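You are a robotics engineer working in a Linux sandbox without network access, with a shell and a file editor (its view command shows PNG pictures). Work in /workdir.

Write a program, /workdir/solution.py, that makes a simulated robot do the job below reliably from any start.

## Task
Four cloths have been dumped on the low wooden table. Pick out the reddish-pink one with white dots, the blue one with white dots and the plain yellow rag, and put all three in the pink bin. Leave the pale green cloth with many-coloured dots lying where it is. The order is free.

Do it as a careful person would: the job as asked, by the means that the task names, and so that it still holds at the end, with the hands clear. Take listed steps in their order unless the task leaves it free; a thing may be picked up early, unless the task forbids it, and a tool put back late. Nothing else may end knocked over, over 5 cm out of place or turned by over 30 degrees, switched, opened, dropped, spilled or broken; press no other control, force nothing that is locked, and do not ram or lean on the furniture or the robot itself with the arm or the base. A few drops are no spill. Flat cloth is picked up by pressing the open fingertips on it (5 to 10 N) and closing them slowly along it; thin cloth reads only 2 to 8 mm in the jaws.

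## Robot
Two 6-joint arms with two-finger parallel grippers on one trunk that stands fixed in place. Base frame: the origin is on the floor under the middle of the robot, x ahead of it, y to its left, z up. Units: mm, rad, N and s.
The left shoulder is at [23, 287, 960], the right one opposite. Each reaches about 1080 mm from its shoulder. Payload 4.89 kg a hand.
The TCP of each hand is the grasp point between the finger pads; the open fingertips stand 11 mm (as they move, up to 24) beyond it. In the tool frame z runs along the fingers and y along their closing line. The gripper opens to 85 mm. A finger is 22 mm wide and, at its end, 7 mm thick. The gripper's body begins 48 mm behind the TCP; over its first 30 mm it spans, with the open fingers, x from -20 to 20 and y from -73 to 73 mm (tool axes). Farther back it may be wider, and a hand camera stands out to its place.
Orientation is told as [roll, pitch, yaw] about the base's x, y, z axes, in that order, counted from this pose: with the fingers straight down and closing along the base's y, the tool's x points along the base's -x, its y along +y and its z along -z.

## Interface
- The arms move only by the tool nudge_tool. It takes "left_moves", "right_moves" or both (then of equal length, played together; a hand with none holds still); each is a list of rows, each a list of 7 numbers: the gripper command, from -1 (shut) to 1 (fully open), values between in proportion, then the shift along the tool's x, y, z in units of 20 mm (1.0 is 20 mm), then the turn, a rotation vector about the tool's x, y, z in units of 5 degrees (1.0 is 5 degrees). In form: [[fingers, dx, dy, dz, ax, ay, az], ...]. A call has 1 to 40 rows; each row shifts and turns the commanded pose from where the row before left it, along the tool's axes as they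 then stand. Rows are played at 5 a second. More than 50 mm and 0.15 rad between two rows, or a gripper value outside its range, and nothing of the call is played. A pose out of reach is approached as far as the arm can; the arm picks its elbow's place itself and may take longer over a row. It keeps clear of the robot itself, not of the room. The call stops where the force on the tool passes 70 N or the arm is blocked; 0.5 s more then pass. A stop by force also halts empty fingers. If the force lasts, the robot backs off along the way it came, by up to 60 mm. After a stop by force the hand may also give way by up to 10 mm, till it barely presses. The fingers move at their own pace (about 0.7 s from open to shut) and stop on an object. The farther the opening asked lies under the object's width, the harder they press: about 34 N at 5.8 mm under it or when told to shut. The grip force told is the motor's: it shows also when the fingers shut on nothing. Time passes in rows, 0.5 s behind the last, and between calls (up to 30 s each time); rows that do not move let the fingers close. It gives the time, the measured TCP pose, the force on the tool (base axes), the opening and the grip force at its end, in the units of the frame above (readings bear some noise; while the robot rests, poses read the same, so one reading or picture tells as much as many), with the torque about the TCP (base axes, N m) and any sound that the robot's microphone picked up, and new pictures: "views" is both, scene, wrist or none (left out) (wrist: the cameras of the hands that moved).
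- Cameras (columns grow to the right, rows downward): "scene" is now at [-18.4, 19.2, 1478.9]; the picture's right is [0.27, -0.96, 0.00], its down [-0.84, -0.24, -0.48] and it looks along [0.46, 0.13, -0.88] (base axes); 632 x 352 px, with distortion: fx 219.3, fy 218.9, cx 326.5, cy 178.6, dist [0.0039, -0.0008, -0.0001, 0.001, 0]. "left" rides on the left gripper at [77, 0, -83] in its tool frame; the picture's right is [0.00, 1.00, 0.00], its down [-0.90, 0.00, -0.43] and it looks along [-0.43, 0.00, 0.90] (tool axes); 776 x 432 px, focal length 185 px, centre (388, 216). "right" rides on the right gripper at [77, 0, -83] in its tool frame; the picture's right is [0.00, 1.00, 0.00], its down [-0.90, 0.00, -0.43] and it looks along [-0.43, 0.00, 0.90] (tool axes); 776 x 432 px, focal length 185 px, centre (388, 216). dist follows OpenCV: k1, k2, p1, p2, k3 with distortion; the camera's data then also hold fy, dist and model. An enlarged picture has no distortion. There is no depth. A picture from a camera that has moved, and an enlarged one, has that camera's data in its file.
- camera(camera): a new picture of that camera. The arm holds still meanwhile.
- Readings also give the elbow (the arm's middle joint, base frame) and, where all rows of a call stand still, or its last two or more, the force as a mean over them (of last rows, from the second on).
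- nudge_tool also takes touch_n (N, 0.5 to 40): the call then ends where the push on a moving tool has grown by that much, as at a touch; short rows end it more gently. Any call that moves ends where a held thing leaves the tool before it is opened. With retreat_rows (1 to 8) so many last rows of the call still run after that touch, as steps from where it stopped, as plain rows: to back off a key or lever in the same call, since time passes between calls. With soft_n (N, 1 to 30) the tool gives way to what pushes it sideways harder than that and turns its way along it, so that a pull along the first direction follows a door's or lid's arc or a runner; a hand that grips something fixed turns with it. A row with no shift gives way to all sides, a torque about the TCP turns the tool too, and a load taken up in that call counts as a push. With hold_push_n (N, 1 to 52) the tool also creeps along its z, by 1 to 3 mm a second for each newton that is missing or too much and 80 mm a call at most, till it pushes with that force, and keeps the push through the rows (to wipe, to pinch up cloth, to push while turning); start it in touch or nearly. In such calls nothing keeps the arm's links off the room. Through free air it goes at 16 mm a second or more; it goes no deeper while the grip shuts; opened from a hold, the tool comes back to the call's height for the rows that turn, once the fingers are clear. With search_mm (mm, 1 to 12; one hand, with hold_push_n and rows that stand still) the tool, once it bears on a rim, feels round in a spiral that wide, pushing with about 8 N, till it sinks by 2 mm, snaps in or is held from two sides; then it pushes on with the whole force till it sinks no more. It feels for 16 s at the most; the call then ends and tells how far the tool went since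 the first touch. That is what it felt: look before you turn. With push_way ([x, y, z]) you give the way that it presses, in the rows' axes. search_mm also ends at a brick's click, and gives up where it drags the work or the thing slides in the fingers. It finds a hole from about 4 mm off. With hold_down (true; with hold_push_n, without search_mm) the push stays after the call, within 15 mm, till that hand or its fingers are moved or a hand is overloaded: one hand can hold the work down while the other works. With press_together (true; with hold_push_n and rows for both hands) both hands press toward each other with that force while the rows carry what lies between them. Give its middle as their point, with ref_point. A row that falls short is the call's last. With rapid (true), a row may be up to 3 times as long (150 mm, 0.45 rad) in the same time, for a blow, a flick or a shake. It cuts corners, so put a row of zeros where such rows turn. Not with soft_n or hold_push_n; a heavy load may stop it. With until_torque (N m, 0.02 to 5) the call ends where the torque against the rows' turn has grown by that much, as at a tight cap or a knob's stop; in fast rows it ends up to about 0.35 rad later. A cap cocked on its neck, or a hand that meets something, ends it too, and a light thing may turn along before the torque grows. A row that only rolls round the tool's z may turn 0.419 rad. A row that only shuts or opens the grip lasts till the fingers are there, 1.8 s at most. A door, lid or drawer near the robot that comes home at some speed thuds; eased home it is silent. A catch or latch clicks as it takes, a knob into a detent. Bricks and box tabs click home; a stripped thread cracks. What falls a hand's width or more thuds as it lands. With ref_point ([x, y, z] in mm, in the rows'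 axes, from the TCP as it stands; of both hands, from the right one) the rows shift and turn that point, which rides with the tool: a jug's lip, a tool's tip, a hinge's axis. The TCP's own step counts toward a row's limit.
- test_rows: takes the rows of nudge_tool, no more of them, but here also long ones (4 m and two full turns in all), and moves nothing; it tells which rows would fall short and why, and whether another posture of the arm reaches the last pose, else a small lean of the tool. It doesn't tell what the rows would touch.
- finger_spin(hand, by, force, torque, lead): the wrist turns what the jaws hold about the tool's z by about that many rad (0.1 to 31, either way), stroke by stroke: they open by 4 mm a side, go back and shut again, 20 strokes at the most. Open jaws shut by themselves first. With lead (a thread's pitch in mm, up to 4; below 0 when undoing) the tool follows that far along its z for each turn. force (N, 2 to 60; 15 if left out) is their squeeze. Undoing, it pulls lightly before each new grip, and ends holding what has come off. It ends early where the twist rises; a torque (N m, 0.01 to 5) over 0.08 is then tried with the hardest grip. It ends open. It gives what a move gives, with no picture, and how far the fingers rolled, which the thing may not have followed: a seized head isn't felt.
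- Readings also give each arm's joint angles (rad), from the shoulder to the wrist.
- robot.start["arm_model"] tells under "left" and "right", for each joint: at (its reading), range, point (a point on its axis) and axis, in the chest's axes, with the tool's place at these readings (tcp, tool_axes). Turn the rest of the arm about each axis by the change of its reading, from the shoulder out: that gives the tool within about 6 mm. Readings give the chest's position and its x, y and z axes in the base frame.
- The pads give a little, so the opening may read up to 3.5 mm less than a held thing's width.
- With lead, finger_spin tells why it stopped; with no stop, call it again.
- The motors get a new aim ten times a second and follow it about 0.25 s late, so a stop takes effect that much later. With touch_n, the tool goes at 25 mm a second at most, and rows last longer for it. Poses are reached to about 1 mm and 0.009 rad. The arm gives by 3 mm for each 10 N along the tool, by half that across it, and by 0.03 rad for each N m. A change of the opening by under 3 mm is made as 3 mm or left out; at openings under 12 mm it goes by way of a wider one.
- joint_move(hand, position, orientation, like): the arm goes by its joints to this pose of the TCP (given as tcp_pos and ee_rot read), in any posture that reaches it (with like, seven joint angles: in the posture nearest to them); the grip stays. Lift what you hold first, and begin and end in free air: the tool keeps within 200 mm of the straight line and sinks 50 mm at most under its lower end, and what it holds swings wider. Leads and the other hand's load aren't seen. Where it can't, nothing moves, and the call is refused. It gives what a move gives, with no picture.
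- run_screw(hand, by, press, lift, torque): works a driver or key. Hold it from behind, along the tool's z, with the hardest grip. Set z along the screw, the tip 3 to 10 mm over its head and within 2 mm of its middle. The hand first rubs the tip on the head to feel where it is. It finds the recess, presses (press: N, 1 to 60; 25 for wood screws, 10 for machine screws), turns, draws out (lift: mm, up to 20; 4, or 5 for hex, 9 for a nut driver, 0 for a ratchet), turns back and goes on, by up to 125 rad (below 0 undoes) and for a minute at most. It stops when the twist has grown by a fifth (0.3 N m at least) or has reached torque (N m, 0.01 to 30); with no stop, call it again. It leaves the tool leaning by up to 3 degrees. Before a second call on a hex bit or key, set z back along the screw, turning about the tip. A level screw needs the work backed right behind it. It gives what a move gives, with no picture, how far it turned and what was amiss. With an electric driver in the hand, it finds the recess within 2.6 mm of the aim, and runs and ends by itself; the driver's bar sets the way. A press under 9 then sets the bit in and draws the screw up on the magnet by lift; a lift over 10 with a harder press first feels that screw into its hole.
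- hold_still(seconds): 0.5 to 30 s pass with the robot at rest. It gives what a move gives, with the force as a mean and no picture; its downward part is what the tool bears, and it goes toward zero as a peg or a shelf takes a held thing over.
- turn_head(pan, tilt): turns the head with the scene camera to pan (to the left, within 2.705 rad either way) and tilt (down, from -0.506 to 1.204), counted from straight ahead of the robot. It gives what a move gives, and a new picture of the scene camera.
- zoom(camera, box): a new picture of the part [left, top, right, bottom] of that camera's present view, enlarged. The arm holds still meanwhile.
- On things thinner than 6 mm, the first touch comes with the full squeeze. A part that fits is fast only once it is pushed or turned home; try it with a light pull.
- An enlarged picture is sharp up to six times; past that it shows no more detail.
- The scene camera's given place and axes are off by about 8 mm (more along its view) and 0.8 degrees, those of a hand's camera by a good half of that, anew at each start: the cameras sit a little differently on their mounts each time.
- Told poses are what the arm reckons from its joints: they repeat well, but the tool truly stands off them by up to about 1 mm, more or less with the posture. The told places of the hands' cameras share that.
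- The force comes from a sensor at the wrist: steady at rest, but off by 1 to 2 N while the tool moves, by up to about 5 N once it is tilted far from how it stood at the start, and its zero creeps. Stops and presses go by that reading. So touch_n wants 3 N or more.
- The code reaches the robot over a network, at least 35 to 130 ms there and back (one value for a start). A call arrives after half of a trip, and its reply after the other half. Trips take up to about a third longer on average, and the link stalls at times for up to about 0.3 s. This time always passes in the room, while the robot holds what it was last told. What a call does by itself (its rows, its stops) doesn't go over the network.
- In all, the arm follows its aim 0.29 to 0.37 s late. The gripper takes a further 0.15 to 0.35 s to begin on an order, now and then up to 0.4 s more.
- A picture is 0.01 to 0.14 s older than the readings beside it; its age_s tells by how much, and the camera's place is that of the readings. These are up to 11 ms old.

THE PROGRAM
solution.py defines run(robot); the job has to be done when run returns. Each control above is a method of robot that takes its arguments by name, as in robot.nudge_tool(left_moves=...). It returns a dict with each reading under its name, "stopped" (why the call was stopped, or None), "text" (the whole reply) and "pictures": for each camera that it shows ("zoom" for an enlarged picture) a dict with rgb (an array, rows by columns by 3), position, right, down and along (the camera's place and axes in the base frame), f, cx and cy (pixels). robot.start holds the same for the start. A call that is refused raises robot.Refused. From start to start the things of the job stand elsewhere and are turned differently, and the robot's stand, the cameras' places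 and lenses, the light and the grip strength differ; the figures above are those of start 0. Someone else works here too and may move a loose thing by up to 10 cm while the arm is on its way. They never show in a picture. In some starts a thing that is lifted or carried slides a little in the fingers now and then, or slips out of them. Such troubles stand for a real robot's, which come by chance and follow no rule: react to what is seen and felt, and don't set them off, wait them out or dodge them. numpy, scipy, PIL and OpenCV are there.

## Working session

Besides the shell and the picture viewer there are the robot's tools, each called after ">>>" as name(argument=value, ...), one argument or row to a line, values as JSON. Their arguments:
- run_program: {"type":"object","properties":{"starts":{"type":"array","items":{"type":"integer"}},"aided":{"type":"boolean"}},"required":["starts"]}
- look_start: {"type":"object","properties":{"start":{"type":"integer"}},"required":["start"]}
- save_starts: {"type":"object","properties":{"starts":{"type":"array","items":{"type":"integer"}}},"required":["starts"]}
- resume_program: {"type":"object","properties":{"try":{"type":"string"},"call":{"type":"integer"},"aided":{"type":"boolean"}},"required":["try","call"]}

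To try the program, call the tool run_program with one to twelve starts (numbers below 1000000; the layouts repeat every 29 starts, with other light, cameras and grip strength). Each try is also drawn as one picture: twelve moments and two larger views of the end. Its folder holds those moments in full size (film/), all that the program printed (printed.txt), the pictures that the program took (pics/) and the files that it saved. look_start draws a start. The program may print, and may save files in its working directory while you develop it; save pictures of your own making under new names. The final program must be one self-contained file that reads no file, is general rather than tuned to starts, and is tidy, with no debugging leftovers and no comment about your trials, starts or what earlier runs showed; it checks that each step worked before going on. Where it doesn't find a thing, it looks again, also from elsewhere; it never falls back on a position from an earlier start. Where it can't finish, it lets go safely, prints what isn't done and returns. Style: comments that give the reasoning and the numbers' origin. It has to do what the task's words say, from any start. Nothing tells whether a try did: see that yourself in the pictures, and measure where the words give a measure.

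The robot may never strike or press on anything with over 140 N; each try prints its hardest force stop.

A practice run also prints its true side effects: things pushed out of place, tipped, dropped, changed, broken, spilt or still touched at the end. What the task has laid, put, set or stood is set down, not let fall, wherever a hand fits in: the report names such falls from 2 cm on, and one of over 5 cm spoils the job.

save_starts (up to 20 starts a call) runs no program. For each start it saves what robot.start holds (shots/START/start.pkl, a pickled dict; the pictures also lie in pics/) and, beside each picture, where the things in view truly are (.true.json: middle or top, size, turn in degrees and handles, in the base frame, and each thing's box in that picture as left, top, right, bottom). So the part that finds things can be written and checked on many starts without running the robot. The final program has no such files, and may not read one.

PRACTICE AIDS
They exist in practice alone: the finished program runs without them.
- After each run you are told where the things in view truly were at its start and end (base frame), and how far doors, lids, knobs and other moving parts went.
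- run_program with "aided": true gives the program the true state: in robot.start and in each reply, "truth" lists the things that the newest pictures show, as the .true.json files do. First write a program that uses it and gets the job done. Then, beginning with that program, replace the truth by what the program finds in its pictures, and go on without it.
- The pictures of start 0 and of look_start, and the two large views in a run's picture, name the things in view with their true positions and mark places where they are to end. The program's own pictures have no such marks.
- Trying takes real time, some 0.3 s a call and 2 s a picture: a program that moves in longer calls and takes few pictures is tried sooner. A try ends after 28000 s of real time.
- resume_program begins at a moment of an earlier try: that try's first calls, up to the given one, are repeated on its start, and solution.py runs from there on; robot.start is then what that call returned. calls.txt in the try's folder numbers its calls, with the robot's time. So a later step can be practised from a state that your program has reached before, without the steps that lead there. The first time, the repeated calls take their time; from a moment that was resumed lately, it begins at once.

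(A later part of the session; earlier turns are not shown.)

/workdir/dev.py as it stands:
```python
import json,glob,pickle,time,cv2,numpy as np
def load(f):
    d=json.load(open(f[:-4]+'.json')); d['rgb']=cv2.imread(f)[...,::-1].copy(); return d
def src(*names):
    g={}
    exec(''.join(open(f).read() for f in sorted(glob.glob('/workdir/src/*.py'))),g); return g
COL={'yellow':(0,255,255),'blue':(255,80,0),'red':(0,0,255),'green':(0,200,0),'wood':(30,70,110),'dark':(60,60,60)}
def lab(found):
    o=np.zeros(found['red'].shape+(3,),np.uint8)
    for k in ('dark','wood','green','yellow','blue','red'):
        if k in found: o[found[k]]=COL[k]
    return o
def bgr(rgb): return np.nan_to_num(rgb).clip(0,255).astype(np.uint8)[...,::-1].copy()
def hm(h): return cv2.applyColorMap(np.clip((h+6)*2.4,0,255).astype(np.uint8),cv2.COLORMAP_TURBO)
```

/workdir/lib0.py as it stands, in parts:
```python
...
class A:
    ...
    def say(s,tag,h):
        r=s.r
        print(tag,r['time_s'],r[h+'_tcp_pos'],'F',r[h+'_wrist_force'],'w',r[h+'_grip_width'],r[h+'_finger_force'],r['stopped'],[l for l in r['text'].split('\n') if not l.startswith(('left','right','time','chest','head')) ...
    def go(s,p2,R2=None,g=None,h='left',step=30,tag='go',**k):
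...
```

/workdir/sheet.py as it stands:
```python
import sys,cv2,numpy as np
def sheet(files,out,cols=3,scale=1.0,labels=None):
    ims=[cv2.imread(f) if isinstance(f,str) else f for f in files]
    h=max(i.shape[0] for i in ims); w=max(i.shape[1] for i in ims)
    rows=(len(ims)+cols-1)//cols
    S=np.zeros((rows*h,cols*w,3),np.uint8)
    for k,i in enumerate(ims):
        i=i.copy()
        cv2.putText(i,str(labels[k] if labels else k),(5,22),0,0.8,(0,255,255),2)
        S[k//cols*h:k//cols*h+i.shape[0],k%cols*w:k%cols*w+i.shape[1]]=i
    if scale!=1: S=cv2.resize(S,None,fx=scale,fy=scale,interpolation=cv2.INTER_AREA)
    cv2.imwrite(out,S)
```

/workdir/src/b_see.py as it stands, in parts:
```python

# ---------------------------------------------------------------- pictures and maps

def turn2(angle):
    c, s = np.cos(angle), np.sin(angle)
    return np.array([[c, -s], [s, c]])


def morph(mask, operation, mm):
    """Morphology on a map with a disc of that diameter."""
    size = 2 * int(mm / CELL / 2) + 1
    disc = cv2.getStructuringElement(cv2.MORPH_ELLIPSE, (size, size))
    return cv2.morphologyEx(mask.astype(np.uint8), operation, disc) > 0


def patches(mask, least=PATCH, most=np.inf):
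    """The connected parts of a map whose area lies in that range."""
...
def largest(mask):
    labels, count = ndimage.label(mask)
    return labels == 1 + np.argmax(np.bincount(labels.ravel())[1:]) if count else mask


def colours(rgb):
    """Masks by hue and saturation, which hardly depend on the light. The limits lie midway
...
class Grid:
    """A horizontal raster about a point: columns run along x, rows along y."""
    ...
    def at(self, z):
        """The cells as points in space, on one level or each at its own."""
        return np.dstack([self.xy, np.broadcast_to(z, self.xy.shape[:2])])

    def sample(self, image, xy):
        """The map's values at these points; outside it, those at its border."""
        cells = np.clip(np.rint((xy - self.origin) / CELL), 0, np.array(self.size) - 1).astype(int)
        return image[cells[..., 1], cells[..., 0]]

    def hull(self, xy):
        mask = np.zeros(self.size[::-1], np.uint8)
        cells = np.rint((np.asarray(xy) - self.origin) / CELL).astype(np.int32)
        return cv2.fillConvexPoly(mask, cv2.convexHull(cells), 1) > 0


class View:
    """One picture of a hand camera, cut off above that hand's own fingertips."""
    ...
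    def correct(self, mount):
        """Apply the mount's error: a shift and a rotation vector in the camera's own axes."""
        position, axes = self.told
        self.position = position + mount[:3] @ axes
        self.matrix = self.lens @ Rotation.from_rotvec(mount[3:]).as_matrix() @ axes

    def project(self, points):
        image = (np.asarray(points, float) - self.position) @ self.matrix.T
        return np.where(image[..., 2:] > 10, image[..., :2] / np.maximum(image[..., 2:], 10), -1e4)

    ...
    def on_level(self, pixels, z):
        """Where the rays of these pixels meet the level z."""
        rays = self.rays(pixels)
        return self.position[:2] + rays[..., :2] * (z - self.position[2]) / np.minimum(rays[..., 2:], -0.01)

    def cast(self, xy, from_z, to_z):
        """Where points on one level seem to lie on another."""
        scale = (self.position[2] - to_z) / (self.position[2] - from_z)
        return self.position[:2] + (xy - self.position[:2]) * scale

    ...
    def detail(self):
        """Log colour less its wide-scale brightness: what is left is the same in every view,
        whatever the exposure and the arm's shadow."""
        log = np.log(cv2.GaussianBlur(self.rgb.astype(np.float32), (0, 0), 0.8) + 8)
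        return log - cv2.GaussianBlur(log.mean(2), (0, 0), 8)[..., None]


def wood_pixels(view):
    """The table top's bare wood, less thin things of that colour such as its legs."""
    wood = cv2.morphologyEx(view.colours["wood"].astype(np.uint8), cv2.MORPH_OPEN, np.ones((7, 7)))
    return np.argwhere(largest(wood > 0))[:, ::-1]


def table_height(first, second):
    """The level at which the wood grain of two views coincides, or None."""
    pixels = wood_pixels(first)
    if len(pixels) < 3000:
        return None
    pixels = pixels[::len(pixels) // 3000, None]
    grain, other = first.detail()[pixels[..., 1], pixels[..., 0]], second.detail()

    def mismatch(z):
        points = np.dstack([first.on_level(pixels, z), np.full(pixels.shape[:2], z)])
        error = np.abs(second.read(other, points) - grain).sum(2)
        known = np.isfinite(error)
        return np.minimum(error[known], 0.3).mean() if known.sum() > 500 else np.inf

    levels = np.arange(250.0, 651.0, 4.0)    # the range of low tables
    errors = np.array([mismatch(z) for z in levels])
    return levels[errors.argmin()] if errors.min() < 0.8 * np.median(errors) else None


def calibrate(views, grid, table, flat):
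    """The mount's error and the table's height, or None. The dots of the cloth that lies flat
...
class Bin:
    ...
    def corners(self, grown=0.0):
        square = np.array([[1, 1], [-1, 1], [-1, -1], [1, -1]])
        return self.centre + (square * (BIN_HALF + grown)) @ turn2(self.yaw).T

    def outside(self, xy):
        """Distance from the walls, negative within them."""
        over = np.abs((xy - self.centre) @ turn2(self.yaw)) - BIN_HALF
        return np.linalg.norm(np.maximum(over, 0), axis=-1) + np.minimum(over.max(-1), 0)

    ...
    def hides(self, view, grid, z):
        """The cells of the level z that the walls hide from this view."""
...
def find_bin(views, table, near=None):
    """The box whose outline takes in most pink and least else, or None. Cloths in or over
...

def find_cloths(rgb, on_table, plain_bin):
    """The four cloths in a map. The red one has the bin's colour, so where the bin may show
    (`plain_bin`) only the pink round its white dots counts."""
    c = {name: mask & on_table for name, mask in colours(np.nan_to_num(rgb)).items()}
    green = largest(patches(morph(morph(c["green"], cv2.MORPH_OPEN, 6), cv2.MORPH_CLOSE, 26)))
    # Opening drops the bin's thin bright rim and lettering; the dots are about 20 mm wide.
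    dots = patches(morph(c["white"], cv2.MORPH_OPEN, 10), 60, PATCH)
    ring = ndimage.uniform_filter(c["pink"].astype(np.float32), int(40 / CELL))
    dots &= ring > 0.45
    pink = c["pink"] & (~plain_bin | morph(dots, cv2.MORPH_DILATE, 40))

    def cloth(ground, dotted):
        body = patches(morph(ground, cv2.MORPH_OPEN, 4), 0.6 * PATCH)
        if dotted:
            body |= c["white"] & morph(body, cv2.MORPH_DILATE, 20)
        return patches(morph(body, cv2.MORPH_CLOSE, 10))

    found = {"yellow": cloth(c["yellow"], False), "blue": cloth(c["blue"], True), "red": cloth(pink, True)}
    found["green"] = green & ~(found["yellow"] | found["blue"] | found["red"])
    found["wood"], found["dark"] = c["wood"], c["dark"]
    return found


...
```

```bash
cd /workdir; python3 - <<'E'
s=open('src/b_see.py').read()
s=s.replace("errors.min() < 0.8 * np.median(errors)","errors.min() < 0.9 * np.median(errors)")
a=s.index('def find_cloths')
s=s[:a]+'''class Flat:
    """A view laid on the table's level and sorted into the four cloths and bare surfaces."""

    def __init__(self, view, grid, table, top, box):
        self.view, self.grid, self.table = view, grid, table
        rgb = view.read(view.rgb, grid.at(table))
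        self.seen = np.isfinite(rgb[..., 0])
        self.bin = np.zeros_like(top)
        if box:
            self.bin = grid.hull(np.vstack([box.corners(4), view.cast(box.corners(4), box.rim, table)]))
        near_bin = morph(self.bin, cv2.MORPH_DILATE, 12)
        c = {name: mask & (top | near_bin) for name, mask in colours(np.nan_to_num(rgb)).items()}

        # The red cloth has the bin's colour, so where the bin shows, only the pink round white
        # dots counts. The dots are about 20 mm wide; opening drops the thin bright rim.
        dots = patches(morph(c["white"], cv2.MORPH_OPEN, 10), 60, PATCH)
        dots &= ndimage.uniform_filter(c["pink"].astype(np.float32), int(40 / CELL)) > 0.45
        red = c["pink"] & (~near_bin | morph(dots, cv2.MORPH_DILATE, 44))

        def cloth(ground, dotted):
            body = patches(morph(ground, cv2.MORPH_OPEN, 4), 0.6 * PATCH)
            if dotted:
                body |= c["white"] & morph(body, cv2.MORPH_DILATE, 20)
            return patches(morph(body, cv2.MORPH_CLOSE, 10))

        self.masks = {"yellow": cloth(c["yellow"], False), "blue": cloth(c["blue"], True),
                      "red": cloth(red, True)}
        others = np.any(list(self.masks.values()), 0)
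        green = morph(morph(c["green"], cv2.MORPH_OPEN, 6), cv2.MORPH_CLOSE, 26)    # over its dots
        self.masks["green"] = largest(patches(green, 4 * PATCH)) & ~others
        self.masks["bare"] = (c["wood"] | c["pink"] & near_bin) & ~others & ~self.masks["green"]

    def behind(self, image, xy, z):
        """What the map `image` holds where this view sees these points."""
        return self.grid.sample(image, self.view.cast(xy, z, self.table))


def green_corners(flats):
    """The green cloth with its covered part, or None: of the rectangles round what shows
    of it, the one that takes in least bare table."""
    grid = flats[0].grid
    green = grid.xy[np.any([flat.masks["green"] for flat in flats], 0)]
    if not len(green):
        return None
    bare = np.any([flat.masks["bare"] & ~flat.bin for flat in flats], 0)

    def rectangle(angle):
        local = green @ turn2(angle)
        (x0, y0), (x1, y1) = local.min(0) - CELL, local.max(0) + CELL
        return np.array([[x0, y0], [x1, y0], [x1, y1], [x0, y1]]) @ turn2(angle).T

    def waste(corners):
        inside = grid.hull(corners)
        return (inside & bare).sum() + 0.1 * inside.sum()

    return min((rectangle(angle) for angle in np.radians(np.arange(0, 90, 2))), key=waste)


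class Relief:
    """Heights and kinds of the cells round a point, by sweeping a level through the views:
    a cell lies where they agree on its look, and not where one of them sees through it."""

    def __init__(self, flats, centre, box):
        self.grid = grid = Grid(centre, 200)
        self.table = table = box.table
        levels = np.arange(-3.0, BIN_HEIGHT + 30, 3.0)
        details = [flat.view.detail() for flat in flats]
        bares = [morph(flat.masks["bare"], cv2.MORPH_ERODE, 6) for flat in flats]
        cost = np.empty((len(levels),) + grid.size[::-1], np.float32)
        visible = np.empty((len(flats),) + cost.shape, bool)
        for k, h in enumerate(levels):
            looks = [flat.view.read(detail, grid.at(table + h)) for flat, detail in zip(flats, details)]
            total, pairs, empty = 0.0, 0, False
            for i, flat in enumerate(flats):
                visible[i, k] = np.isfinite(looks[i][..., 0]) & ~box.hides(flat.view, grid, table + h)
                if h > 6:
                    empty = empty | visible[i, k] & flat.behind(bares[i], grid.xy, table + h)
                for j in range(i):
                    both = visible[i, k] & visible[j, k]
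                    # 0.12 in log colour is a plain mismatch; more says nothing further.
                    total = total + np.where(both, np.minimum(np.abs(looks[i] - looks[j]).mean(2), 0.12), 0)
                    pairs = pairs + both
            error = np.where(pairs > 0, total / np.maximum(pairs, 1), 0.1) + 0.15 * empty
            cost[k] = cv2.blur(error.astype(np.float32), (3, 3))
        index = ndimage.median_filter(self.smoothed(cost).argmin(0), 5)
        self.height = levels[index]

        sees = np.take_along_axis(visible, index[None, None], 1)[:, 0]
        z = table + self.height[..., None]
        self.masks = {}
        for name in flats[0].masks:
            votes = (sees & np.array([flat.behind(flat.masks[name], grid.xy, z) for flat in flats])).sum(0)
            self.masks[name] = 2 * votes > sees.sum(0)

    @staticmethod
    def smoothed(cost):
        """Semi-global matching: neighbours vote along, as the plain rag has only its shading
        to match. A slope is cheap, a jump is dear."""
        votes = np.zeros_like(cost)
        for axis in (1, 2):
            for way in (1, -1):
                line, out = np.moveaxis(cost, axis, 0)[::way], np.moveaxis(votes, axis, 0)[::way]
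                path = np.zeros_like(line[0])
                for here, sums in zip(line, out):
                    path = path - path.min(0)
                    slope = ndimage.minimum_filter1d(path, 3, axis=0) + 0.02
                    path = here + np.minimum(np.minimum(path, slope), 0.25)
                    sums += path
        return votes

    def agreement(self, flat, name):
        """How well a later view shows that cloth where it was (intersection over union)."""
        z = self.table + self.height[..., None]
        was = self.masks[name]
        known = flat.behind(flat.seen & ~flat.bin, self.grid.xy, z)
        now = flat.behind(flat.masks[name], self.grid.xy, z)
        either = ((was | now) & known).sum()
        return (was & now & known).sum() / either if either * CELL ** 2 > PATCH else 1.0

'''
open('src/b_see.py','w').write(s)
E
cat > src/c_plan.py <<'E'

# ---------------------------------------------------------------- the hand and its poses

CAMERA = np.array([77.0, 0.0, -83.0])     # in the tool frame
OPEN = 85.0
RELEASE = 55.0                            # frees a bunch of cloth and stays narrow in the bin


def attitude(yaw=0.0, pitch=0.0, roll=0.0):
    """The tool's axes (as columns) for angles as the robot tells them."""
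    return Rotation.from_euler("xyz", [roll, pitch, yaw]).as_matrix() @ np.diag([-1.0, 1.0, -1.0])


def tip(width):
    """How far the fingertips stand beyond the TCP: they swing on 57 mm links, 11 mm when open."""
    return np.sqrt(57.0 ** 2 - (width / 2 - 5) ** 2) - 32.0


def hand_points(width):
    """Points on boxes round the fingers, the gripper's body and the camera (tool frame)."""
    w = width / 2
    boxes = [(-11, 11, w + 7, tip(width), -15), (-15, 15, w + 20, -15, -35),
             (-20, 20, max(w + 31, 60), -35, -78), (-40, 40, 73, -78, -130), (40, 110, 30, -68, -130)]
    points = []
    for x0, x1, y, z0, z1 in boxes:
        spans = [np.linspace(a, b, 2 + int(abs(b - a) / 20)) for a, b in ((x0, x1), (-y, y), (z0, z1))]
        box = np.stack(np.meshgrid(*spans), -1).reshape(-1, 3)
        points.append(box[np.isin(box[:, 0], (x0, x1)) | np.isin(box[:, 1], (-y, y))])
    return np.vstack(points)


def clearance(box, tcp, axes, width):
    """The gap between the hand and the bin's walls, for one TCP place or many. All of the
    hand that is below the rim has to be on the same side of the walls as the TCP."""
    points = tcp[..., None, :] + hand_points(width) @ axes.T
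    gap = box.outside(points[..., :2]) * np.sign(box.outside(tcp[..., None, :2]))
    gap = np.where(gap < 0, gap, np.maximum(gap - 4 * (box.outside(points[..., :2]) < 0), 0))    # wall
    return np.maximum(gap, points[..., 2] - box.rim).min(-1)


class Reach:
    """The left arm's reach, from the robot's own model of it."""

    def __init__(self, start):
        model = start["arm_model"]["left"]
        point = np.array(model["point"]) + start["chest position"]
        axis = np.array(model["axis"])

        def apart(a, b, normal):
            return np.linalg.norm(np.cross(point[b] - point[a], normal))

        tcp = np.array(model["tcp"]) + start["chest position"]
        self.base = point[0]
        self.offset = abs((point[5] - point[0]) @ axis[1])    # the wrist's offset to the side
        self.link = apart(5, 6, axis[6])                       # first wrist axis to last
        self.tool = abs((tcp - point[5]) @ axis[6])            # wrist's middle to TCP
        self.length = apart(1, 3, axis[1]) + apart(3, 4, axis[1]) - 18    # elbow stays bent

    def outward(self, xy):
        way = xy[..., :2] - self.base[:2]
        return way / np.linalg.norm(way, axis=-1, keepdims=True)

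    def allows(self, tcp, axes):
        wrist = tcp - self.tool * axes[:, 2] - self.base
        lean = np.arctan2(self.outward(tcp) @ axes[:2, 2], -axes[2, 2])
        out = np.sqrt(np.maximum((wrist[..., :2] ** 2).sum(-1) - self.offset ** 2, 0))
        return np.hypot(out - self.link * np.cos(lean), wrist[..., 2] - self.link * np.sin(lean)) < self.length


class Pinch:
    """Where and how to pinch. `level` is the shut tips' height, None to press on what lies
    under the cloth; `drift` is how far the TCP goes along the tool's y while the jaws shut."""

    def __init__(self, xy, yaw, width, level, drift):
        self.xy, self.yaw, self.width, self.level, self.drift = xy, yaw, width, level, drift


def plan_pinch(name, relief, green, box, back, reach, missed):
    """The best pinch on that cloth, or None; `missed` lists the places of failed ones.

    Pressing the tips down takes all that lies between them, so it is done only off the green
    cloth. Otherwise a fold is pinched in the air, above the green one's level."""
    grid, height, table = relief.grid, relief.height, relief.table
    cloth = largest(patches(relief.masks[name]))
    if not cloth.any():
        return None
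    others = np.any([relief.masks[other] for other in TARGETS if other != name], 0)
    from_others = CELL * ndimage.distance_transform_edt(~patches(others)) if others.any() else height * 0 + 99
    from_green = np.full(height.shape, 200.0)
    if green is not None and grid.hull(green).any():
        from_green = CELL * ndimage.distance_transform_edt(~grid.hull(green))
    shows = height[morph(relief.masks["green"], cv2.MORPH_ERODE, 10)]
    above_green = (np.percentile(shows, 99) if len(shows) else 2) + 8 - 2 * min(len(missed), 3)
    top, middle = np.percentile(height[cloth], 95), grid.xy[cloth].mean(0)
    places = grid.xy[::2, ::2][morph(cloth, cv2.MORPH_DILATE, 20)[::2, ::2]]
    places = places[::1 + len(places) // 1200]

    def rate(yaw, width, press):
        axes = attitude(yaw)
        # What the 22 mm wide fingers sweep; the first and last row are where they come down.
        local = np.stack(np.meshgrid(np.linspace(-11, 11, 4), np.linspace(-1, 1, 13) * (width / 2 + 4)), -1)
        swept = places[:, None, None] + local @ axes[:2, :2].T
        on, gaps = grid.sample(cloth, swept), grid.sample(from_green, swept).min(2)
        heights = np.where(on, grid.sample(height, swept), 0)
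        off_middle = np.linalg.norm(places - middle, axis=1)
        drift = np.zeros(len(places))
        if press:
            # The finger nearer to the green cloth stays put, or it would drag the cloth it
            # stands on, and with it the green one that lies over or under it.
            toward = np.clip((gaps[:, 0] - gaps[:, -1]) / (0.6 * width), -1, 1)
            drift = toward * (width / 2 - 3)
            ends = on[:, [0, -1]].mean(2)
            still = np.where(toward > 0, ends[:, 1], ends[:, 0])
            cover = on.mean((1, 2))
            fit = (gaps.min(1) > 12) & (cover > 0.5) & ((np.abs(toward) < 0.3) | (still > 0.7))
            score = (1.5 * np.minimum(gaps.min(1), 22) + 60 * np.minimum(cover, 0.85) + 8 * np.abs(toward)
                     + 0.5 * np.minimum(grid.sample(from_others, swept).min((1, 2)), 60))
            if top < 20:    # a flat, folded cloth comes with all its layers if taken over its edge
                score += 25 * (1 - ends.min(1)) - 0.05 * off_middle
            else:           # a crumpled one hangs shortest from its middle
                score -= 0.4 * off_middle
            level = np.zeros(len(places))
        else:
            ridge = heights[:, 4:9].mean((1, 2))
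            floor = np.where(gaps.min(1) < 8, above_green, 8)
            level = np.maximum(ridge - 26 - 6 * min(len(missed), 3), floor)    # two thirds of a pad deep
            fit = (on[:, 4:9].mean((1, 2)) > 0.9) & (ridge - level > 2)
            score = ridge + np.minimum(ridge - level, 20) - 0.3 * heights[:, [0, -1]].mean((1, 2)) - 0.2 * off_middle
        for place in missed:
            score -= np.maximum(25 - np.linalg.norm(places - place, axis=1), 0)
        tcp = np.column_stack([places, table + level + tip(width if press else 0)])
        fit &= reach.allows(tcp, axes) & (places[:, 0] + np.max(hand_points(width) @ axes[0]) < back - 10)
        if not fit.any():
            return -np.inf, None
        tcp, drift, level, score = tcp[fit], drift[fit], level[fit], score[fit]
        gap = np.minimum(clearance(box, tcp, axes, width),
                         clearance(box, tcp + drift[:, None] * axes[:, 1], axes, 0))
        score = np.where(gap > 10, score + 0.5 * np.minimum(gap, 25) - 2 * abs(yaw), -np.inf)
        best = score.argmax()
        return score[best], Pinch(tcp[best, :2], yaw, width, None if press else level[best], drift[best])

    # A tall cloth may lie on others, so its top is tried first; after a miss, the other way.
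    press_first = (top < 50) == (len(missed) % 2 == 0)
    for press in (press_first, not press_first):
        for width in (68.0, 45.0) if press else (60.0, 40.0):
            score, pinch = max((rate(yaw, width, press) for yaw in np.radians(np.arange(-90, 91, 15))),
                               key=lambda rated: rated[0])
            if np.isfinite(score):
                return pinch
    return None


def plan_put(box, carry_z, level, reach):
    """TCP place and tool axes for laying a cloth in the bin's middle with the tips at `level`,
    or None. A pinched cloth fans out along the tool's x, so that goes along the bin's length.
    For a far bin the tool leans outward, which brings the wrist back within reach."""
    outward = np.append(reach.outward(box.centre), 0)
    along = (box.yaw + np.pi) % np.pi - np.pi / 2
    yaws = [yaw for yaw in (along, along - np.copysign(np.pi, along), reach_yaw(outward)) if abs(yaw) < 1.9]
    for higher in (0, 12, 24):
        for nearer in (0, 15, 30):
            tips = np.append(box.centre, box.table + level + higher) - nearer * outward
            for lean in np.arange(0, 0.51, 0.1):
                for yaw in yaws:
                    axes = Rotation.from_rotvec(lean * np.cross(outward, [0, 0, 1])).as_matrix() @ attitude(yaw)
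                    tcp = tips - tip(0) * axes[:, 2]
                    if (reach.allows(tcp, axes) and reach.allows(np.append(tcp[:2], carry_z), axes)
                            and clearance(box, tcp, axes, RELEASE) > 12):
                        return tcp, axes
    return None

E
sed -i 's/, reach_yaw(outward))/, along - np.copysign(np.pi \/ 2, along))/' src/c_plan.py
cat > src/d_do.py <<'E'

# ---------------------------------------------------------------- moving

class Setback(Exception):
    """This try has failed; look again and start another."""


class Hand:
    """One arm, moved along straight lines in the base frame."""

    def __init__(self, robot, side):
        self.robot, self.side, self.reply, self.width = robot, side, robot.start, OPEN

    def read(self, name):
        return self.reply[f"{self.side}_{name}"]

    @property
    def tcp(self):
        return np.array(self.read("tcp_pos"), float)

    @property
    def axes(self):
        return attitude(*self.read("ee_rot")[::-1])

    def play(self, rows, **options):
        """Play rows of (opening, shift, turn) in mm and rad; tell why they stopped, or None."""
        rows = [[2 * width / OPEN - 1, *(np.asarray(shift) / 20), *(np.degrees(turn) / 5)]
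                for width, shift, turn in rows]
        for first in range(0, len(rows), 40):
            moves = np.array(rows[first:first + 40], float).tolist()
            self.reply = self.robot.nudge_tool(**{self.side + "_moves": moves}, **options)
            if self.reply["stopped"]:
                break
        return self.reply["stopped"]

    def move(self, tcp, axes=None, step=40.0, **options):
        """Go straight there at `step` mm a row; tell why it stopped short, or None."""
        start, way = self.axes, np.asarray(tcp, float) - self.tcp
        turn = np.zeros(3) if axes is None else Rotation.from_matrix(start.T @ axes).as_rotvec()
        count = int(np.ceil(max(np.linalg.norm(way) / step, np.linalg.norm(turn) / 0.13, 1)))
        rows = [(self.width, way @ start @ Rotation.from_rotvec(turn * i / count).as_matrix() / count, turn / count)
                for i in range(count)]
        return self.play(rows, **options)

    def go(self, tcp, axes=None, step=40.0, **options):
        """A move that has to arrive."""
        stopped = self.move(tcp, axes, step, **options)
        if stopped or np.linalg.norm(self.tcp - tcp) > 15:
            raise Setback(stopped or "the hand did not arrive")

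    def shut(self, drift, **options):
        """Close slowly, over 1.4 s, going `drift` along the closing line. Each row also sinks a
        little, which keeps the rows to their time."""
        rows = [(width, [0, drift / 7, 0.2], np.zeros(3)) for width in np.linspace(self.width, 0, 8)[1:]]
        self.width = 0.0
        return self.play(rows + [(0.0, np.zeros(3), np.zeros(3))], **options)

    def open(self, width):
        self.width = width
        self.play([(width, np.zeros(3), np.zeros(3))])

    def holds(self):
        return self.width == 0 and self.read("grip_width") > 1.5    # cloth reads 2 mm or more

    def picture(self):
        return self.robot.camera(camera=self.side)["pictures"][self.side]


# ---------------------------------------------------------------- the job

class Job:
    CLEAR = BIN_HEIGHT + 50    # h of the TCP at which the tips pass 25 mm over the rim
    TRIES = 12                 # three are needed; the rest is for slips and misses

    def __init__(self, robot):
        self.robot = robot
        self.hand, self.watcher = Hand(robot, "left"), Hand(robot, "right")
        self.reach = Reach(robot.start)
        self.mount, self.watcher_mount = np.zeros(6), np.zeros(6)
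        self.table = self.grid = self.top = self.box = self.heap = self.back = None
        self.laid = set()
        self.missed = {name: [] for name in TARGETS}
        self.undone = list(TARGETS)

    # Looking

    def look(self, eye, h, yaw=0.0, pitch=0.0):
        """A view with the camera over `eye` at the height h, or as near to that as the arm's
        reach and the things at the table's back allow."""
        axes = attitude(yaw, pitch)
        tcp = np.append(eye, self.table + h) - axes @ CAMERA
        tcp[0] = min(tcp[0], self.back - 75)
        while not self.reach.allows(tcp, axes):
            tcp[:2] -= 10 * self.reach.outward(tcp)
        self.rise()
        self.hand.go(tcp, axes, step=48)
        return self.view()

    def view(self):
        return View(self.hand.picture(), self.mount)

    def flat(self, view):
        return Flat(view, self.grid, self.table, self.top, self.box)

    def rise(self):
        """Straight up till the hand is clear of the bin and the heap."""
        tcp = self.hand.tcp
        if tcp[2] < self.table + self.CLEAR - 5:
            self.hand.go([tcp[0], tcp[1], self.table + self.CLEAR], step=30)

    def watch_bin(self, views=()):
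        """Find the bin anew, with the right hand's camera, which always has all of it in view,
        and any others; tell how far its corners have moved."""
        side = View(self.watcher.picture(), self.watcher_mount)
        box = find_bin([*views, side], self.table, self.box)
        if box is None:
            raise Setback("the bin is not to be seen")
        moved = np.linalg.norm(box.corners()[:, None] - self.box.corners(), axis=2).min(1).max()
        if views or moved > 15:    # less than that is the side view's own scatter
            self.box = box
        return moved

    def map_table(self, views):
        """The table top's outline, and how far back the hand may go: to where the wood ends,
        at the table's edge or at the foot of what stands there."""
        wood = np.vstack([view.on_level(wood_pixels(view), self.table) for view in views])
        wood = wood[np.linalg.norm(wood - np.median(wood, 0), axis=1) < 1000]
        self.grid = Grid((wood.min(0) + wood.max(0)) / 2, np.ptp(wood, axis=0) / 2 + 150)
        self.top = morph(self.grid.hull(wood), cv2.MORPH_DILATE, 30)
        free = np.zeros_like(self.top)
        for view in views:
            free |= view.read(view.colours["wood"] | view.colours["pink"], self.grid.at(self.table)) > 0.5
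        free = morph(free & self.top, cv2.MORPH_OPEN, 10)
        ends = np.where(free, self.grid.xy[..., 0], -np.inf).max(1)
        self.back = np.percentile(ends[np.isfinite(ends)], 20)

    def survey(self):
        """Find the table, the heap and the bin, and correct the cameras' mounts."""
        # Out of the left arm's way, turned to face the table and the air over it.
        self.watcher.go([600, -440, 870], attitude(0, -0.25, 0.7), step=48)

        # Two views a hand's length apart give the table's height; if not, others are tried.
        home, views = self.hand.tcp, [View(self.robot.start["pictures"]["left"])]
        across = 70 if home[0] < 680 else -70
        for shift in ([across, 60, 0], [0, -150, 40], [across, -90, 40], [0, 150, 40], [across, 200, 40]):
            self.hand.go(home + shift, attitude(), step=48)
            views.append(self.view())
            self.table = table_height(*views[-2:])
            if self.table:
                break
        else:
            raise Setback("no table found")
        self.map_table(views[-2:])

        for eye in (None, *self.overview_eyes()):
            view = views[-1] if eye is None else self.look(eye, 450)
            green = self.flat(view).masks["green"]
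            if green.any():
                break
        else:
            raise Setback("the green cloth is not to be seen")
        spot = self.grid.xy[green].mean(0)
        self.heap = np.array([self.overview_eyes()[0][0], spot[1] - 80])
        views = [self.look(self.heap, 450)]
        self.map_table(views)

        # The wrist's turn shows the mount's error across the tool, its tilt the error along it.
        for offset, yaw, pitch in (([0, -90], 0.6, 0), ([-130, -20], 0, -0.35), ([0, 50], -0.6, 0)):
            views.append(self.look(spot + offset, 310, yaw, pitch))
        found = calibrate(views[2:] + views[:2], self.grid, self.table, self.flat(views[2]).masks["green"])
        if found:
            self.mount, self.table = found
        for view in views:
            view.correct(self.mount)
        self.map_table(views[:1])

        for eye in (self.heap, *self.overview_eyes()):
            view, side = self.look(eye, 450), View(self.watcher.picture())
            self.box = find_bin([view], self.table)
            if self.box:
                break
        else:
            raise Setback("no bin found")
        beside = find_bin([side], self.table, self.box)
        if beside and np.linalg.norm(self.box.centre - beside.centre) < 30:
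            self.watcher_mount[:3] = side.told[1] @ np.append(self.box.centre - beside.centre, 0)
        return view

    def overview_eyes(self):
        """Camera places, 450 mm up, that see the table's whole depth: a little before its middle."""
        top = self.grid.xy[self.top]
        low, high = top.min(0), top.max(0)
        return [np.array([(low[0] + high[0]) / 2 - 50, low[1] + share * (high[1] - low[1])])
                for share in (0.5, 0.8, 0.2)]

    def strays(self, view):
        """Where this view shows wanted cloths outside the bin or over its rim."""
        self.watch_bin([view])
        flat, found = self.flat(view), {}
        over_bin = self.box.outside(view.position[:2]) < 0    # then no outer wall shows
        for name in TARGETS:
            out = largest(patches(flat.masks[name] & ~flat.bin, 200 if over_bin else PATCH))
            if out.any():
                found[name] = self.grid.xy[out].mean(0)
            elif over_bin and flat.masks[name].any():
                self.laid.add(name)
        return found

    def look_in_bin(self):
        """Strays as seen from over the bin. From 450 mm up, its whole rim is in view."""
        return self.strays(self.look(self.box.centre - [30, 0], 450))

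    # Handling

    def pick(self, name, spot):
        """Pinch that cloth and lift it till it hangs clear of the rim; tell what hangs there."""
        hand = self.hand
        hand.width = OPEN
        views = [self.look(spot + offset, 310) for offset in ([-10, -70], [-10, 70], [-70, 0])]
        self.watch_bin(views)
        flats = [self.flat(view) for view in views]
        relief, green = Relief(flats, spot, self.box), green_corners(flats)
        pinch = plan_pinch(name, relief, green, self.box, self.back, self.reach, self.missed[name])
        if pinch is None:
            self.missed[name].append(spot)
            raise Setback(f"no safe pinch on the {name} cloth")
        DEBUG(self, name, relief, green, pinch)

        hand.width = pinch.width
        hand.go([*pinch.xy, self.table + self.CLEAR - 10], attitude(pinch.yaw))
        if self.watch_bin() > 15 or LOG("agree", relief.agreement(self.flat(self.view()), name)) < 0.6:
            raise Setback("something has been moved")

        # Below the rim the hand always feels its way, in case the bin is not where it was.
        if pinch.level is None:
            touched = hand.move([*pinch.xy, self.table + tip(pinch.width) - 12], step=5, touch_n=4)
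            if LOG("touch h", hand.tcp[2] - tip(pinch.width) - self.table) > 25 or not touched:
                self.missed[name].append(pinch.xy)
                raise Setback("the fingertips did not come down on the table")
        else:
            hand.go([*pinch.xy, self.table + pinch.level + tip(0)], step=5, touch_n=5)
        if LOG("agree low", relief.agreement(self.flat(self.view()), name)) < 0.0:
            raise Setback("the cloth has been moved")
        hand.shut(pinch.drift, **({"hold_push_n": 7} if pinch.level is None else {}))
        LOG("shut", hand.reply)

        # Straight up and slowly: a cloth that lies on this one then slides off and stays, while
        # a sideways pull would carry it along.
        low = hand.tcp
        self.missed[name].append(pinch.xy)
        self.carry(low + [0, 0, 70], step=10)
        if green is not None and self.green_came_along(flats):
            hand.go(low + [0, 0, 4], step=5, touch_n=5)
            raise Setback("the green cloth came along")
        self.carry(low + [0, 0, 160], step=12)
        self.carry([low[0], low[1], self.table + 290], step=20)
        while True:
            held, lowest = self.hanging()
            LOG("hang", (held, lowest - self.table, hand.tcp[2] - self.table))
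            # The longest that a 300 mm square can hang is 425 mm.
            if lowest > self.box.rim + 25 or hand.tcp[2] > self.box.rim + 450:
                break
            self.carry(hand.tcp + [0, 0, self.box.rim + 60 - lowest], step=20)
        self.missed[name].pop()
        return held | {name}

    def carry(self, tcp, axes=None, step=25.0, **options):
        self.hand.go(tcp, axes, step, **options)
        LOG("carry", self.hand.reply)
        if not self.hand.holds():
            raise Setback("the jaws are empty")

    def green_came_along(self, before):
        """Whether bare table shows where the green cloth lay, more than 12 mm in from its edge."""
        was = morph(np.any([flat.masks["green"] for flat in before], 0), cv2.MORPH_ERODE, 24)
        now = self.flat(self.view())
        return LOG("green bare", (was & now.masks["bare"] & ~now.bin).sum() * CELL ** 2) > 2 * PATCH

    def hanging(self):
        """The cloths that hang from the hand and their lowest level, seen from the right hand."""
        tcp, picture = self.hand.tcp, self.watcher.picture()
        side = View(picture, self.watcher_mount)
        sight = tcp[:2] - side.position[:2]
        across = np.array([-sight[1], sight[0], 0]) / np.linalg.norm(sight)
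        levels = np.arange(tcp[2] + 20, self.box.rim, -CELL)
        screen = (np.arange(-130, 131, CELL)[None, :, None] * across
                  + np.column_stack([np.tile(tcp[:2], (len(levels), 1)), levels])[:, None])
        pixels = side.project(screen).reshape(-1, 2)
        size = picture["rgb"].shape[1::-1]
        frame = np.clip([pixels.min(0) - 10, pixels.max(0) + 10], 0, size).astype(int)
        if np.ptp(frame, axis=0).min() > 20:
            side = View(self.robot.zoom(camera="right", box=frame.ravel().tolist())["pictures"]["zoom"],
                        self.watcher_mount)
        c = colours(np.nan_to_num(side.read(side.rgb, screen)))
        kinds = {"yellow": c["yellow"], "blue": c["blue"], "red": c["pink"]}
        labels, _ = ndimage.label(morph(morph(np.any(list(kinds.values()), 0), cv2.MORPH_CLOSE, 24),
                                        cv2.MORPH_OPEN, 4))
        at_tips = labels[np.linalg.norm(screen - tcp + [0, 0, 40], axis=2) < 45]
        bundle = np.isin(labels, at_tips[at_tips > 0])
        DEBUG2(side, screen, bundle)
        if not bundle.any():    # not seen: reckon with the longest
            return set(), tcp[2] - 450
        lowest = levels[bundle.any(1)].min()
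        if lowest < self.box.rim + 10:    # it goes on below
            return set(), lowest - 30
        return {name for name, mask in kinds.items() if (mask & bundle).sum() * CELL ** 2 > 2 * PATCH}, lowest

    def put(self, held):
        """Lower the hanging cloth into the bin till it lies folded there, and let go."""
        hand, carry_z = self.hand, self.hand.tcp[2]
        level = 30 + 10 * len(self.laid - held)    # a cloth adds about 10 mm to the soft pile
        for _ in range(4):
            self.watch_bin()
            pose = plan_put(self.box, carry_z, level, self.reach)
            if pose is None:
                break
            tcp, axes = pose
            LOG("put", (tcp, Rotation.from_matrix(axes @ attitude()).as_euler("xyz"), self.box.centre, self.box.yaw))
            self.carry([*tcp[:2], carry_z], axes)
            if LOG("bin moved", self.watch_bin()) > 15:
                continue
            self.carry([*tcp[:2], self.table + self.CLEAR], axes, step=20)
            if LOG("bin moved", self.watch_bin()) <= 15:
                hand.move(tcp, axes, step=5, touch_n=5)
                LOG("down", hand.reply)
                if hand.tcp[2] < tcp[2] + 20 and LOG("bin moved", self.watch_bin()) <= 30:
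                    hand.open(RELEASE)
                    self.laid |= held
                    return
            self.carry([*hand.tcp[:2], carry_z])
        raise Setback("the cloth could not be lowered into the bin")

    def let_go(self):
        """Set down what the hand may hold where it is, then open and rise."""
        hand = self.hand
        if hand.holds() and hand.tcp[2] > self.table + 70:
            hand.move([*hand.tcp[:2], min(hand.tcp[2], self.table + self.CLEAR)], step=20)
            hand.move([*hand.tcp[:2], self.table + 65], step=5, touch_n=5)
        if hand.width == 0:
            hand.open(RELEASE)
        self.rise()

    def search(self):
        """Strays as seen from over the heap, else from over the bin, else from along the table."""
        found = self.strays(self.look(self.heap, 450)) or self.look_in_bin()
        for eye in self.overview_eyes():
            if not found and len(self.laid) < len(TARGETS):
                found = self.strays(self.look(eye, 450))
        return found

    def work(self):
        found = self.strays(self.survey())
        for _ in range(self.TRIES):
            try:
                found = found or self.search()
                self.undone = [name for name in TARGETS if name in found or name not in self.laid]
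                if not found:
                    return
                # A cloth that fails again and again waits for the others, which may be in its way.
                name = min(found, key=lambda name: (len(self.missed[name]) // 2, TARGETS.index(name)))
                LOG("found", found)
                spot, found = found[name], None
                self.laid.discard(name)
                self.put(self.pick(name, spot))
                self.rise()
            except Setback as setback:
                print(f"Trying again: {setback}.")
                self.let_go()
        found = self.search()
        self.undone = [name for name in TARGETS if name in found or name not in self.laid]


def run(robot):
    job = Job(robot)
    try:
        job.work()
    except (Setback, robot.Refused) as trouble:
        print(f"Stopped: {trouble}.")
        if job.table:
            try:
                job.let_go()
            except (Setback, robot.Refused) as trouble:
                print(f"The hand could not be drawn back: {trouble}.")
    if job.undone:
        print("Not done: not seen to be in the bin:", ", ".join(job.undone))
    else:
        print("Done: the three cloths are in the bin.")
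E
cat > src/e_debug.py <<'E'


_n = [0]
def LOG(tag, value):
    v = value
    if isinstance(v, dict) and "time_s" in v:
        v = (v["time_s"], v["left_tcp_pos"], "F", v["left_wrist_force"][2], "w", v["left_grip_width"], v["left_finger_force"], (v["stopped"] or "")[:90],
             [l for l in v["text"].split("\n") if not l.startswith(("left", "right", "time", "chest", "head", "stopped"))])
    with np.printoptions(precision=2, suppress=True):
        print("  ", tag, round(float(v), 2) if isinstance(v, (float, np.floating)) else str(v).replace("np.float64", "").replace("array", ""))
    return value
def DEBUG(job, name, relief, green, pinch):
    _n[0] += 1
    print("pinch", name, np.round(pinch.xy), round(np.degrees(pinch.yaw)), pinch.width, pinch.level, round(pinch.drift), "table", round(job.table, 1), "back", round(job.back),
          "green", None if green is None else np.round(green.mean(0)), "bin", np.round(job.box.centre), round(np.degrees(job.box.yaw)))
    COL = {'bare': (30, 70, 110), 'green': (0, 200, 0), 'yellow': (0, 255, 255), 'blue': (255, 80, 0), 'red': (0, 0, 255)}
    o = np.zeros(relief.height.shape + (3,), np.uint8)
    for k, c in COL.items(): o[relief.masks[k]] = c
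    hm = cv2.applyColorMap(np.clip((relief.height + 6) * 2.4, 0, 255).astype(np.uint8), cv2.COLORMAP_TURBO)
    out = []
    for im in (o, hm):
        im = cv2.resize(im, None, fx=2, fy=2, interpolation=0)
        px = lambda p: np.round(p - relief.grid.origin).astype(np.int32)
        if green is not None: cv2.polylines(im, [px(green)], True, (255, 255, 255))
        cv2.polylines(im, [px(job.box.corners())], True, (255, 0, 255))
        A = attitude(pinch.yaw)[:2, :2]
        for s in (-1, 1):
            q = np.array([[-11, 0], [11, 0], [11, 7], [-11, 7]]) * [1, s] + [0, s * pinch.width / 2]
            cv2.fillPoly(im, [px(pinch.xy + q @ A.T)], (255, 255, 255))
        cv2.circle(im, tuple(int(x) for x in px(pinch.xy + pinch.drift * A[:, 1])), 3, (0, 0, 0), -1)
        out.append(im)
    cv2.imwrite(f"plan_{_n[0]:02d}_{name}.png", np.hstack(out))
def DEBUG2(side, screen, bundle):
    _n[0] += 1
    im = np.nan_to_num(side.read(side.rgb, screen)).astype(np.uint8)[..., ::-1]
    cv2.imwrite(f"hang_{_n[0]:02d}.png", np.hstack([im, np.dstack([bundle * 255] * 3).astype(np.uint8)]))
E
cat > t3.py <<'E'
from dev import *
from sheet import sheet
import os
G=src(); globals().update(G)
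os.makedirs('tmp',exist_ok=True)
class J: pass
for s in (13,11,8,7):
    f=sorted(glob.glob(f'runs/006_start{s}/pics/*left.png')); f7=sorted(glob.glob(f'runs/007_start{s}/pics/*left.png'))
    st=pickle.load(open(f'shots/{s}/start.pkl','rb'))
    class Rb: start=st
    j=Job(Rb); j.table=455.; V7=[View(load(x)) for x in f7]; j.map_table(V7[2:3])
    j.mount,j.table=calibrate([V7[4],V7[5],V7[2],V7[3]],j.grid,455.,j.flat(V7[4]).masks['green'])
    V=[View(load(x),j.mount) for x in f]; j.box=find_bin(V[2:],j.table)
    t=time.time(); fl=[j.flat(v) for v in (V[2],V[3],V[5])]; t1=time.time()
    R=Relief(fl,[719,402],j.box); t2=time.time(); gr=green_corners(fl); t3=time.time()
    os.chdir('tmp')
    for n in ('yellow','blue'):
        p=plan_pinch(n,R,gr,j.box,j.back,j.reach,[]); DEBUG(j,n,R,gr,p)
    os.chdir('..')
    print(np.round(np.diff([t,t1,t2,t3,time.time()]),2),vars(j.reach) if s==13 else '')
    tcp,ax=plan_put(j.box,800,30,j.reach); print(np.round(tcp),np.round(Rotation.from_matrix(ax@attitude()).as_euler('xyz'),2))
sheet(sorted(glob.glob('tmp/plan*')),'v/a.jpg',2,0.9)
E
rm -rf tmp; python3 t3.py
```

```text
pinch yellow [731. 382.] -15 60.0 48.400000000000006 0 table 454.5 back 883 green [717. 481.] bin [766. 162.] 84
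pinch blue [795. 330.] -90 68.0 None 1 table 454.5 back 883 green [717. 481.] bin [766. 162.] 84
[0.13 0.55 0.02 0.65] {'base': array([ 60. , 420.1, 960.1]), 'offset': np.float64(134.03048), 'link': np.float64(99.96172495936429), 'tool': np.float64(242.01852), 'length': np.float64(798.9599955305733)}
[766. 162. 509.] [ 0.   0.  -0.1]
pinch yellow [739. 378.] -30 60.0 43.3 0 table 455.0 back 889 green [718. 480.] bin [829. 132.] 188
pinch blue [795. 334.] -90 68.0 None 0 table 455.0 back 889 green [718. 480.] bin [829. 132.] 188
[0.09 0.53 0.02 0.66] 
[829. 132. 510.] [ 0.    0.   -1.43]
pinch yellow [731. 382.] -30 60.0 49.150000000000006 0 table 454.4 back 970 green [717. 482.] bin [ 844. -104.] 32
pinch blue [843. 310.] -15 68.0 None 31 table 454.4 back 970 green [717. 482.] bin [ 844. -104.] 32
[0.1  0.5  0.02 0.8 ] 
[828. -93. 521.] [-0.18 -0.08  0.56]
pinch yellow [739. 378.] -30 60.0 43.3 0 table 454.2 back 966 green [718. 482.] bin [673.  -9.] 91
pinch blue [851. 314.] -15 68.0 None 31 table 454.2 back 966 green [718. 482.] bin [673.  -9.] 91
[0.09 0.51 0.02 0.81] 
[673.  -9. 509.] [0.   0.   0.02]
```

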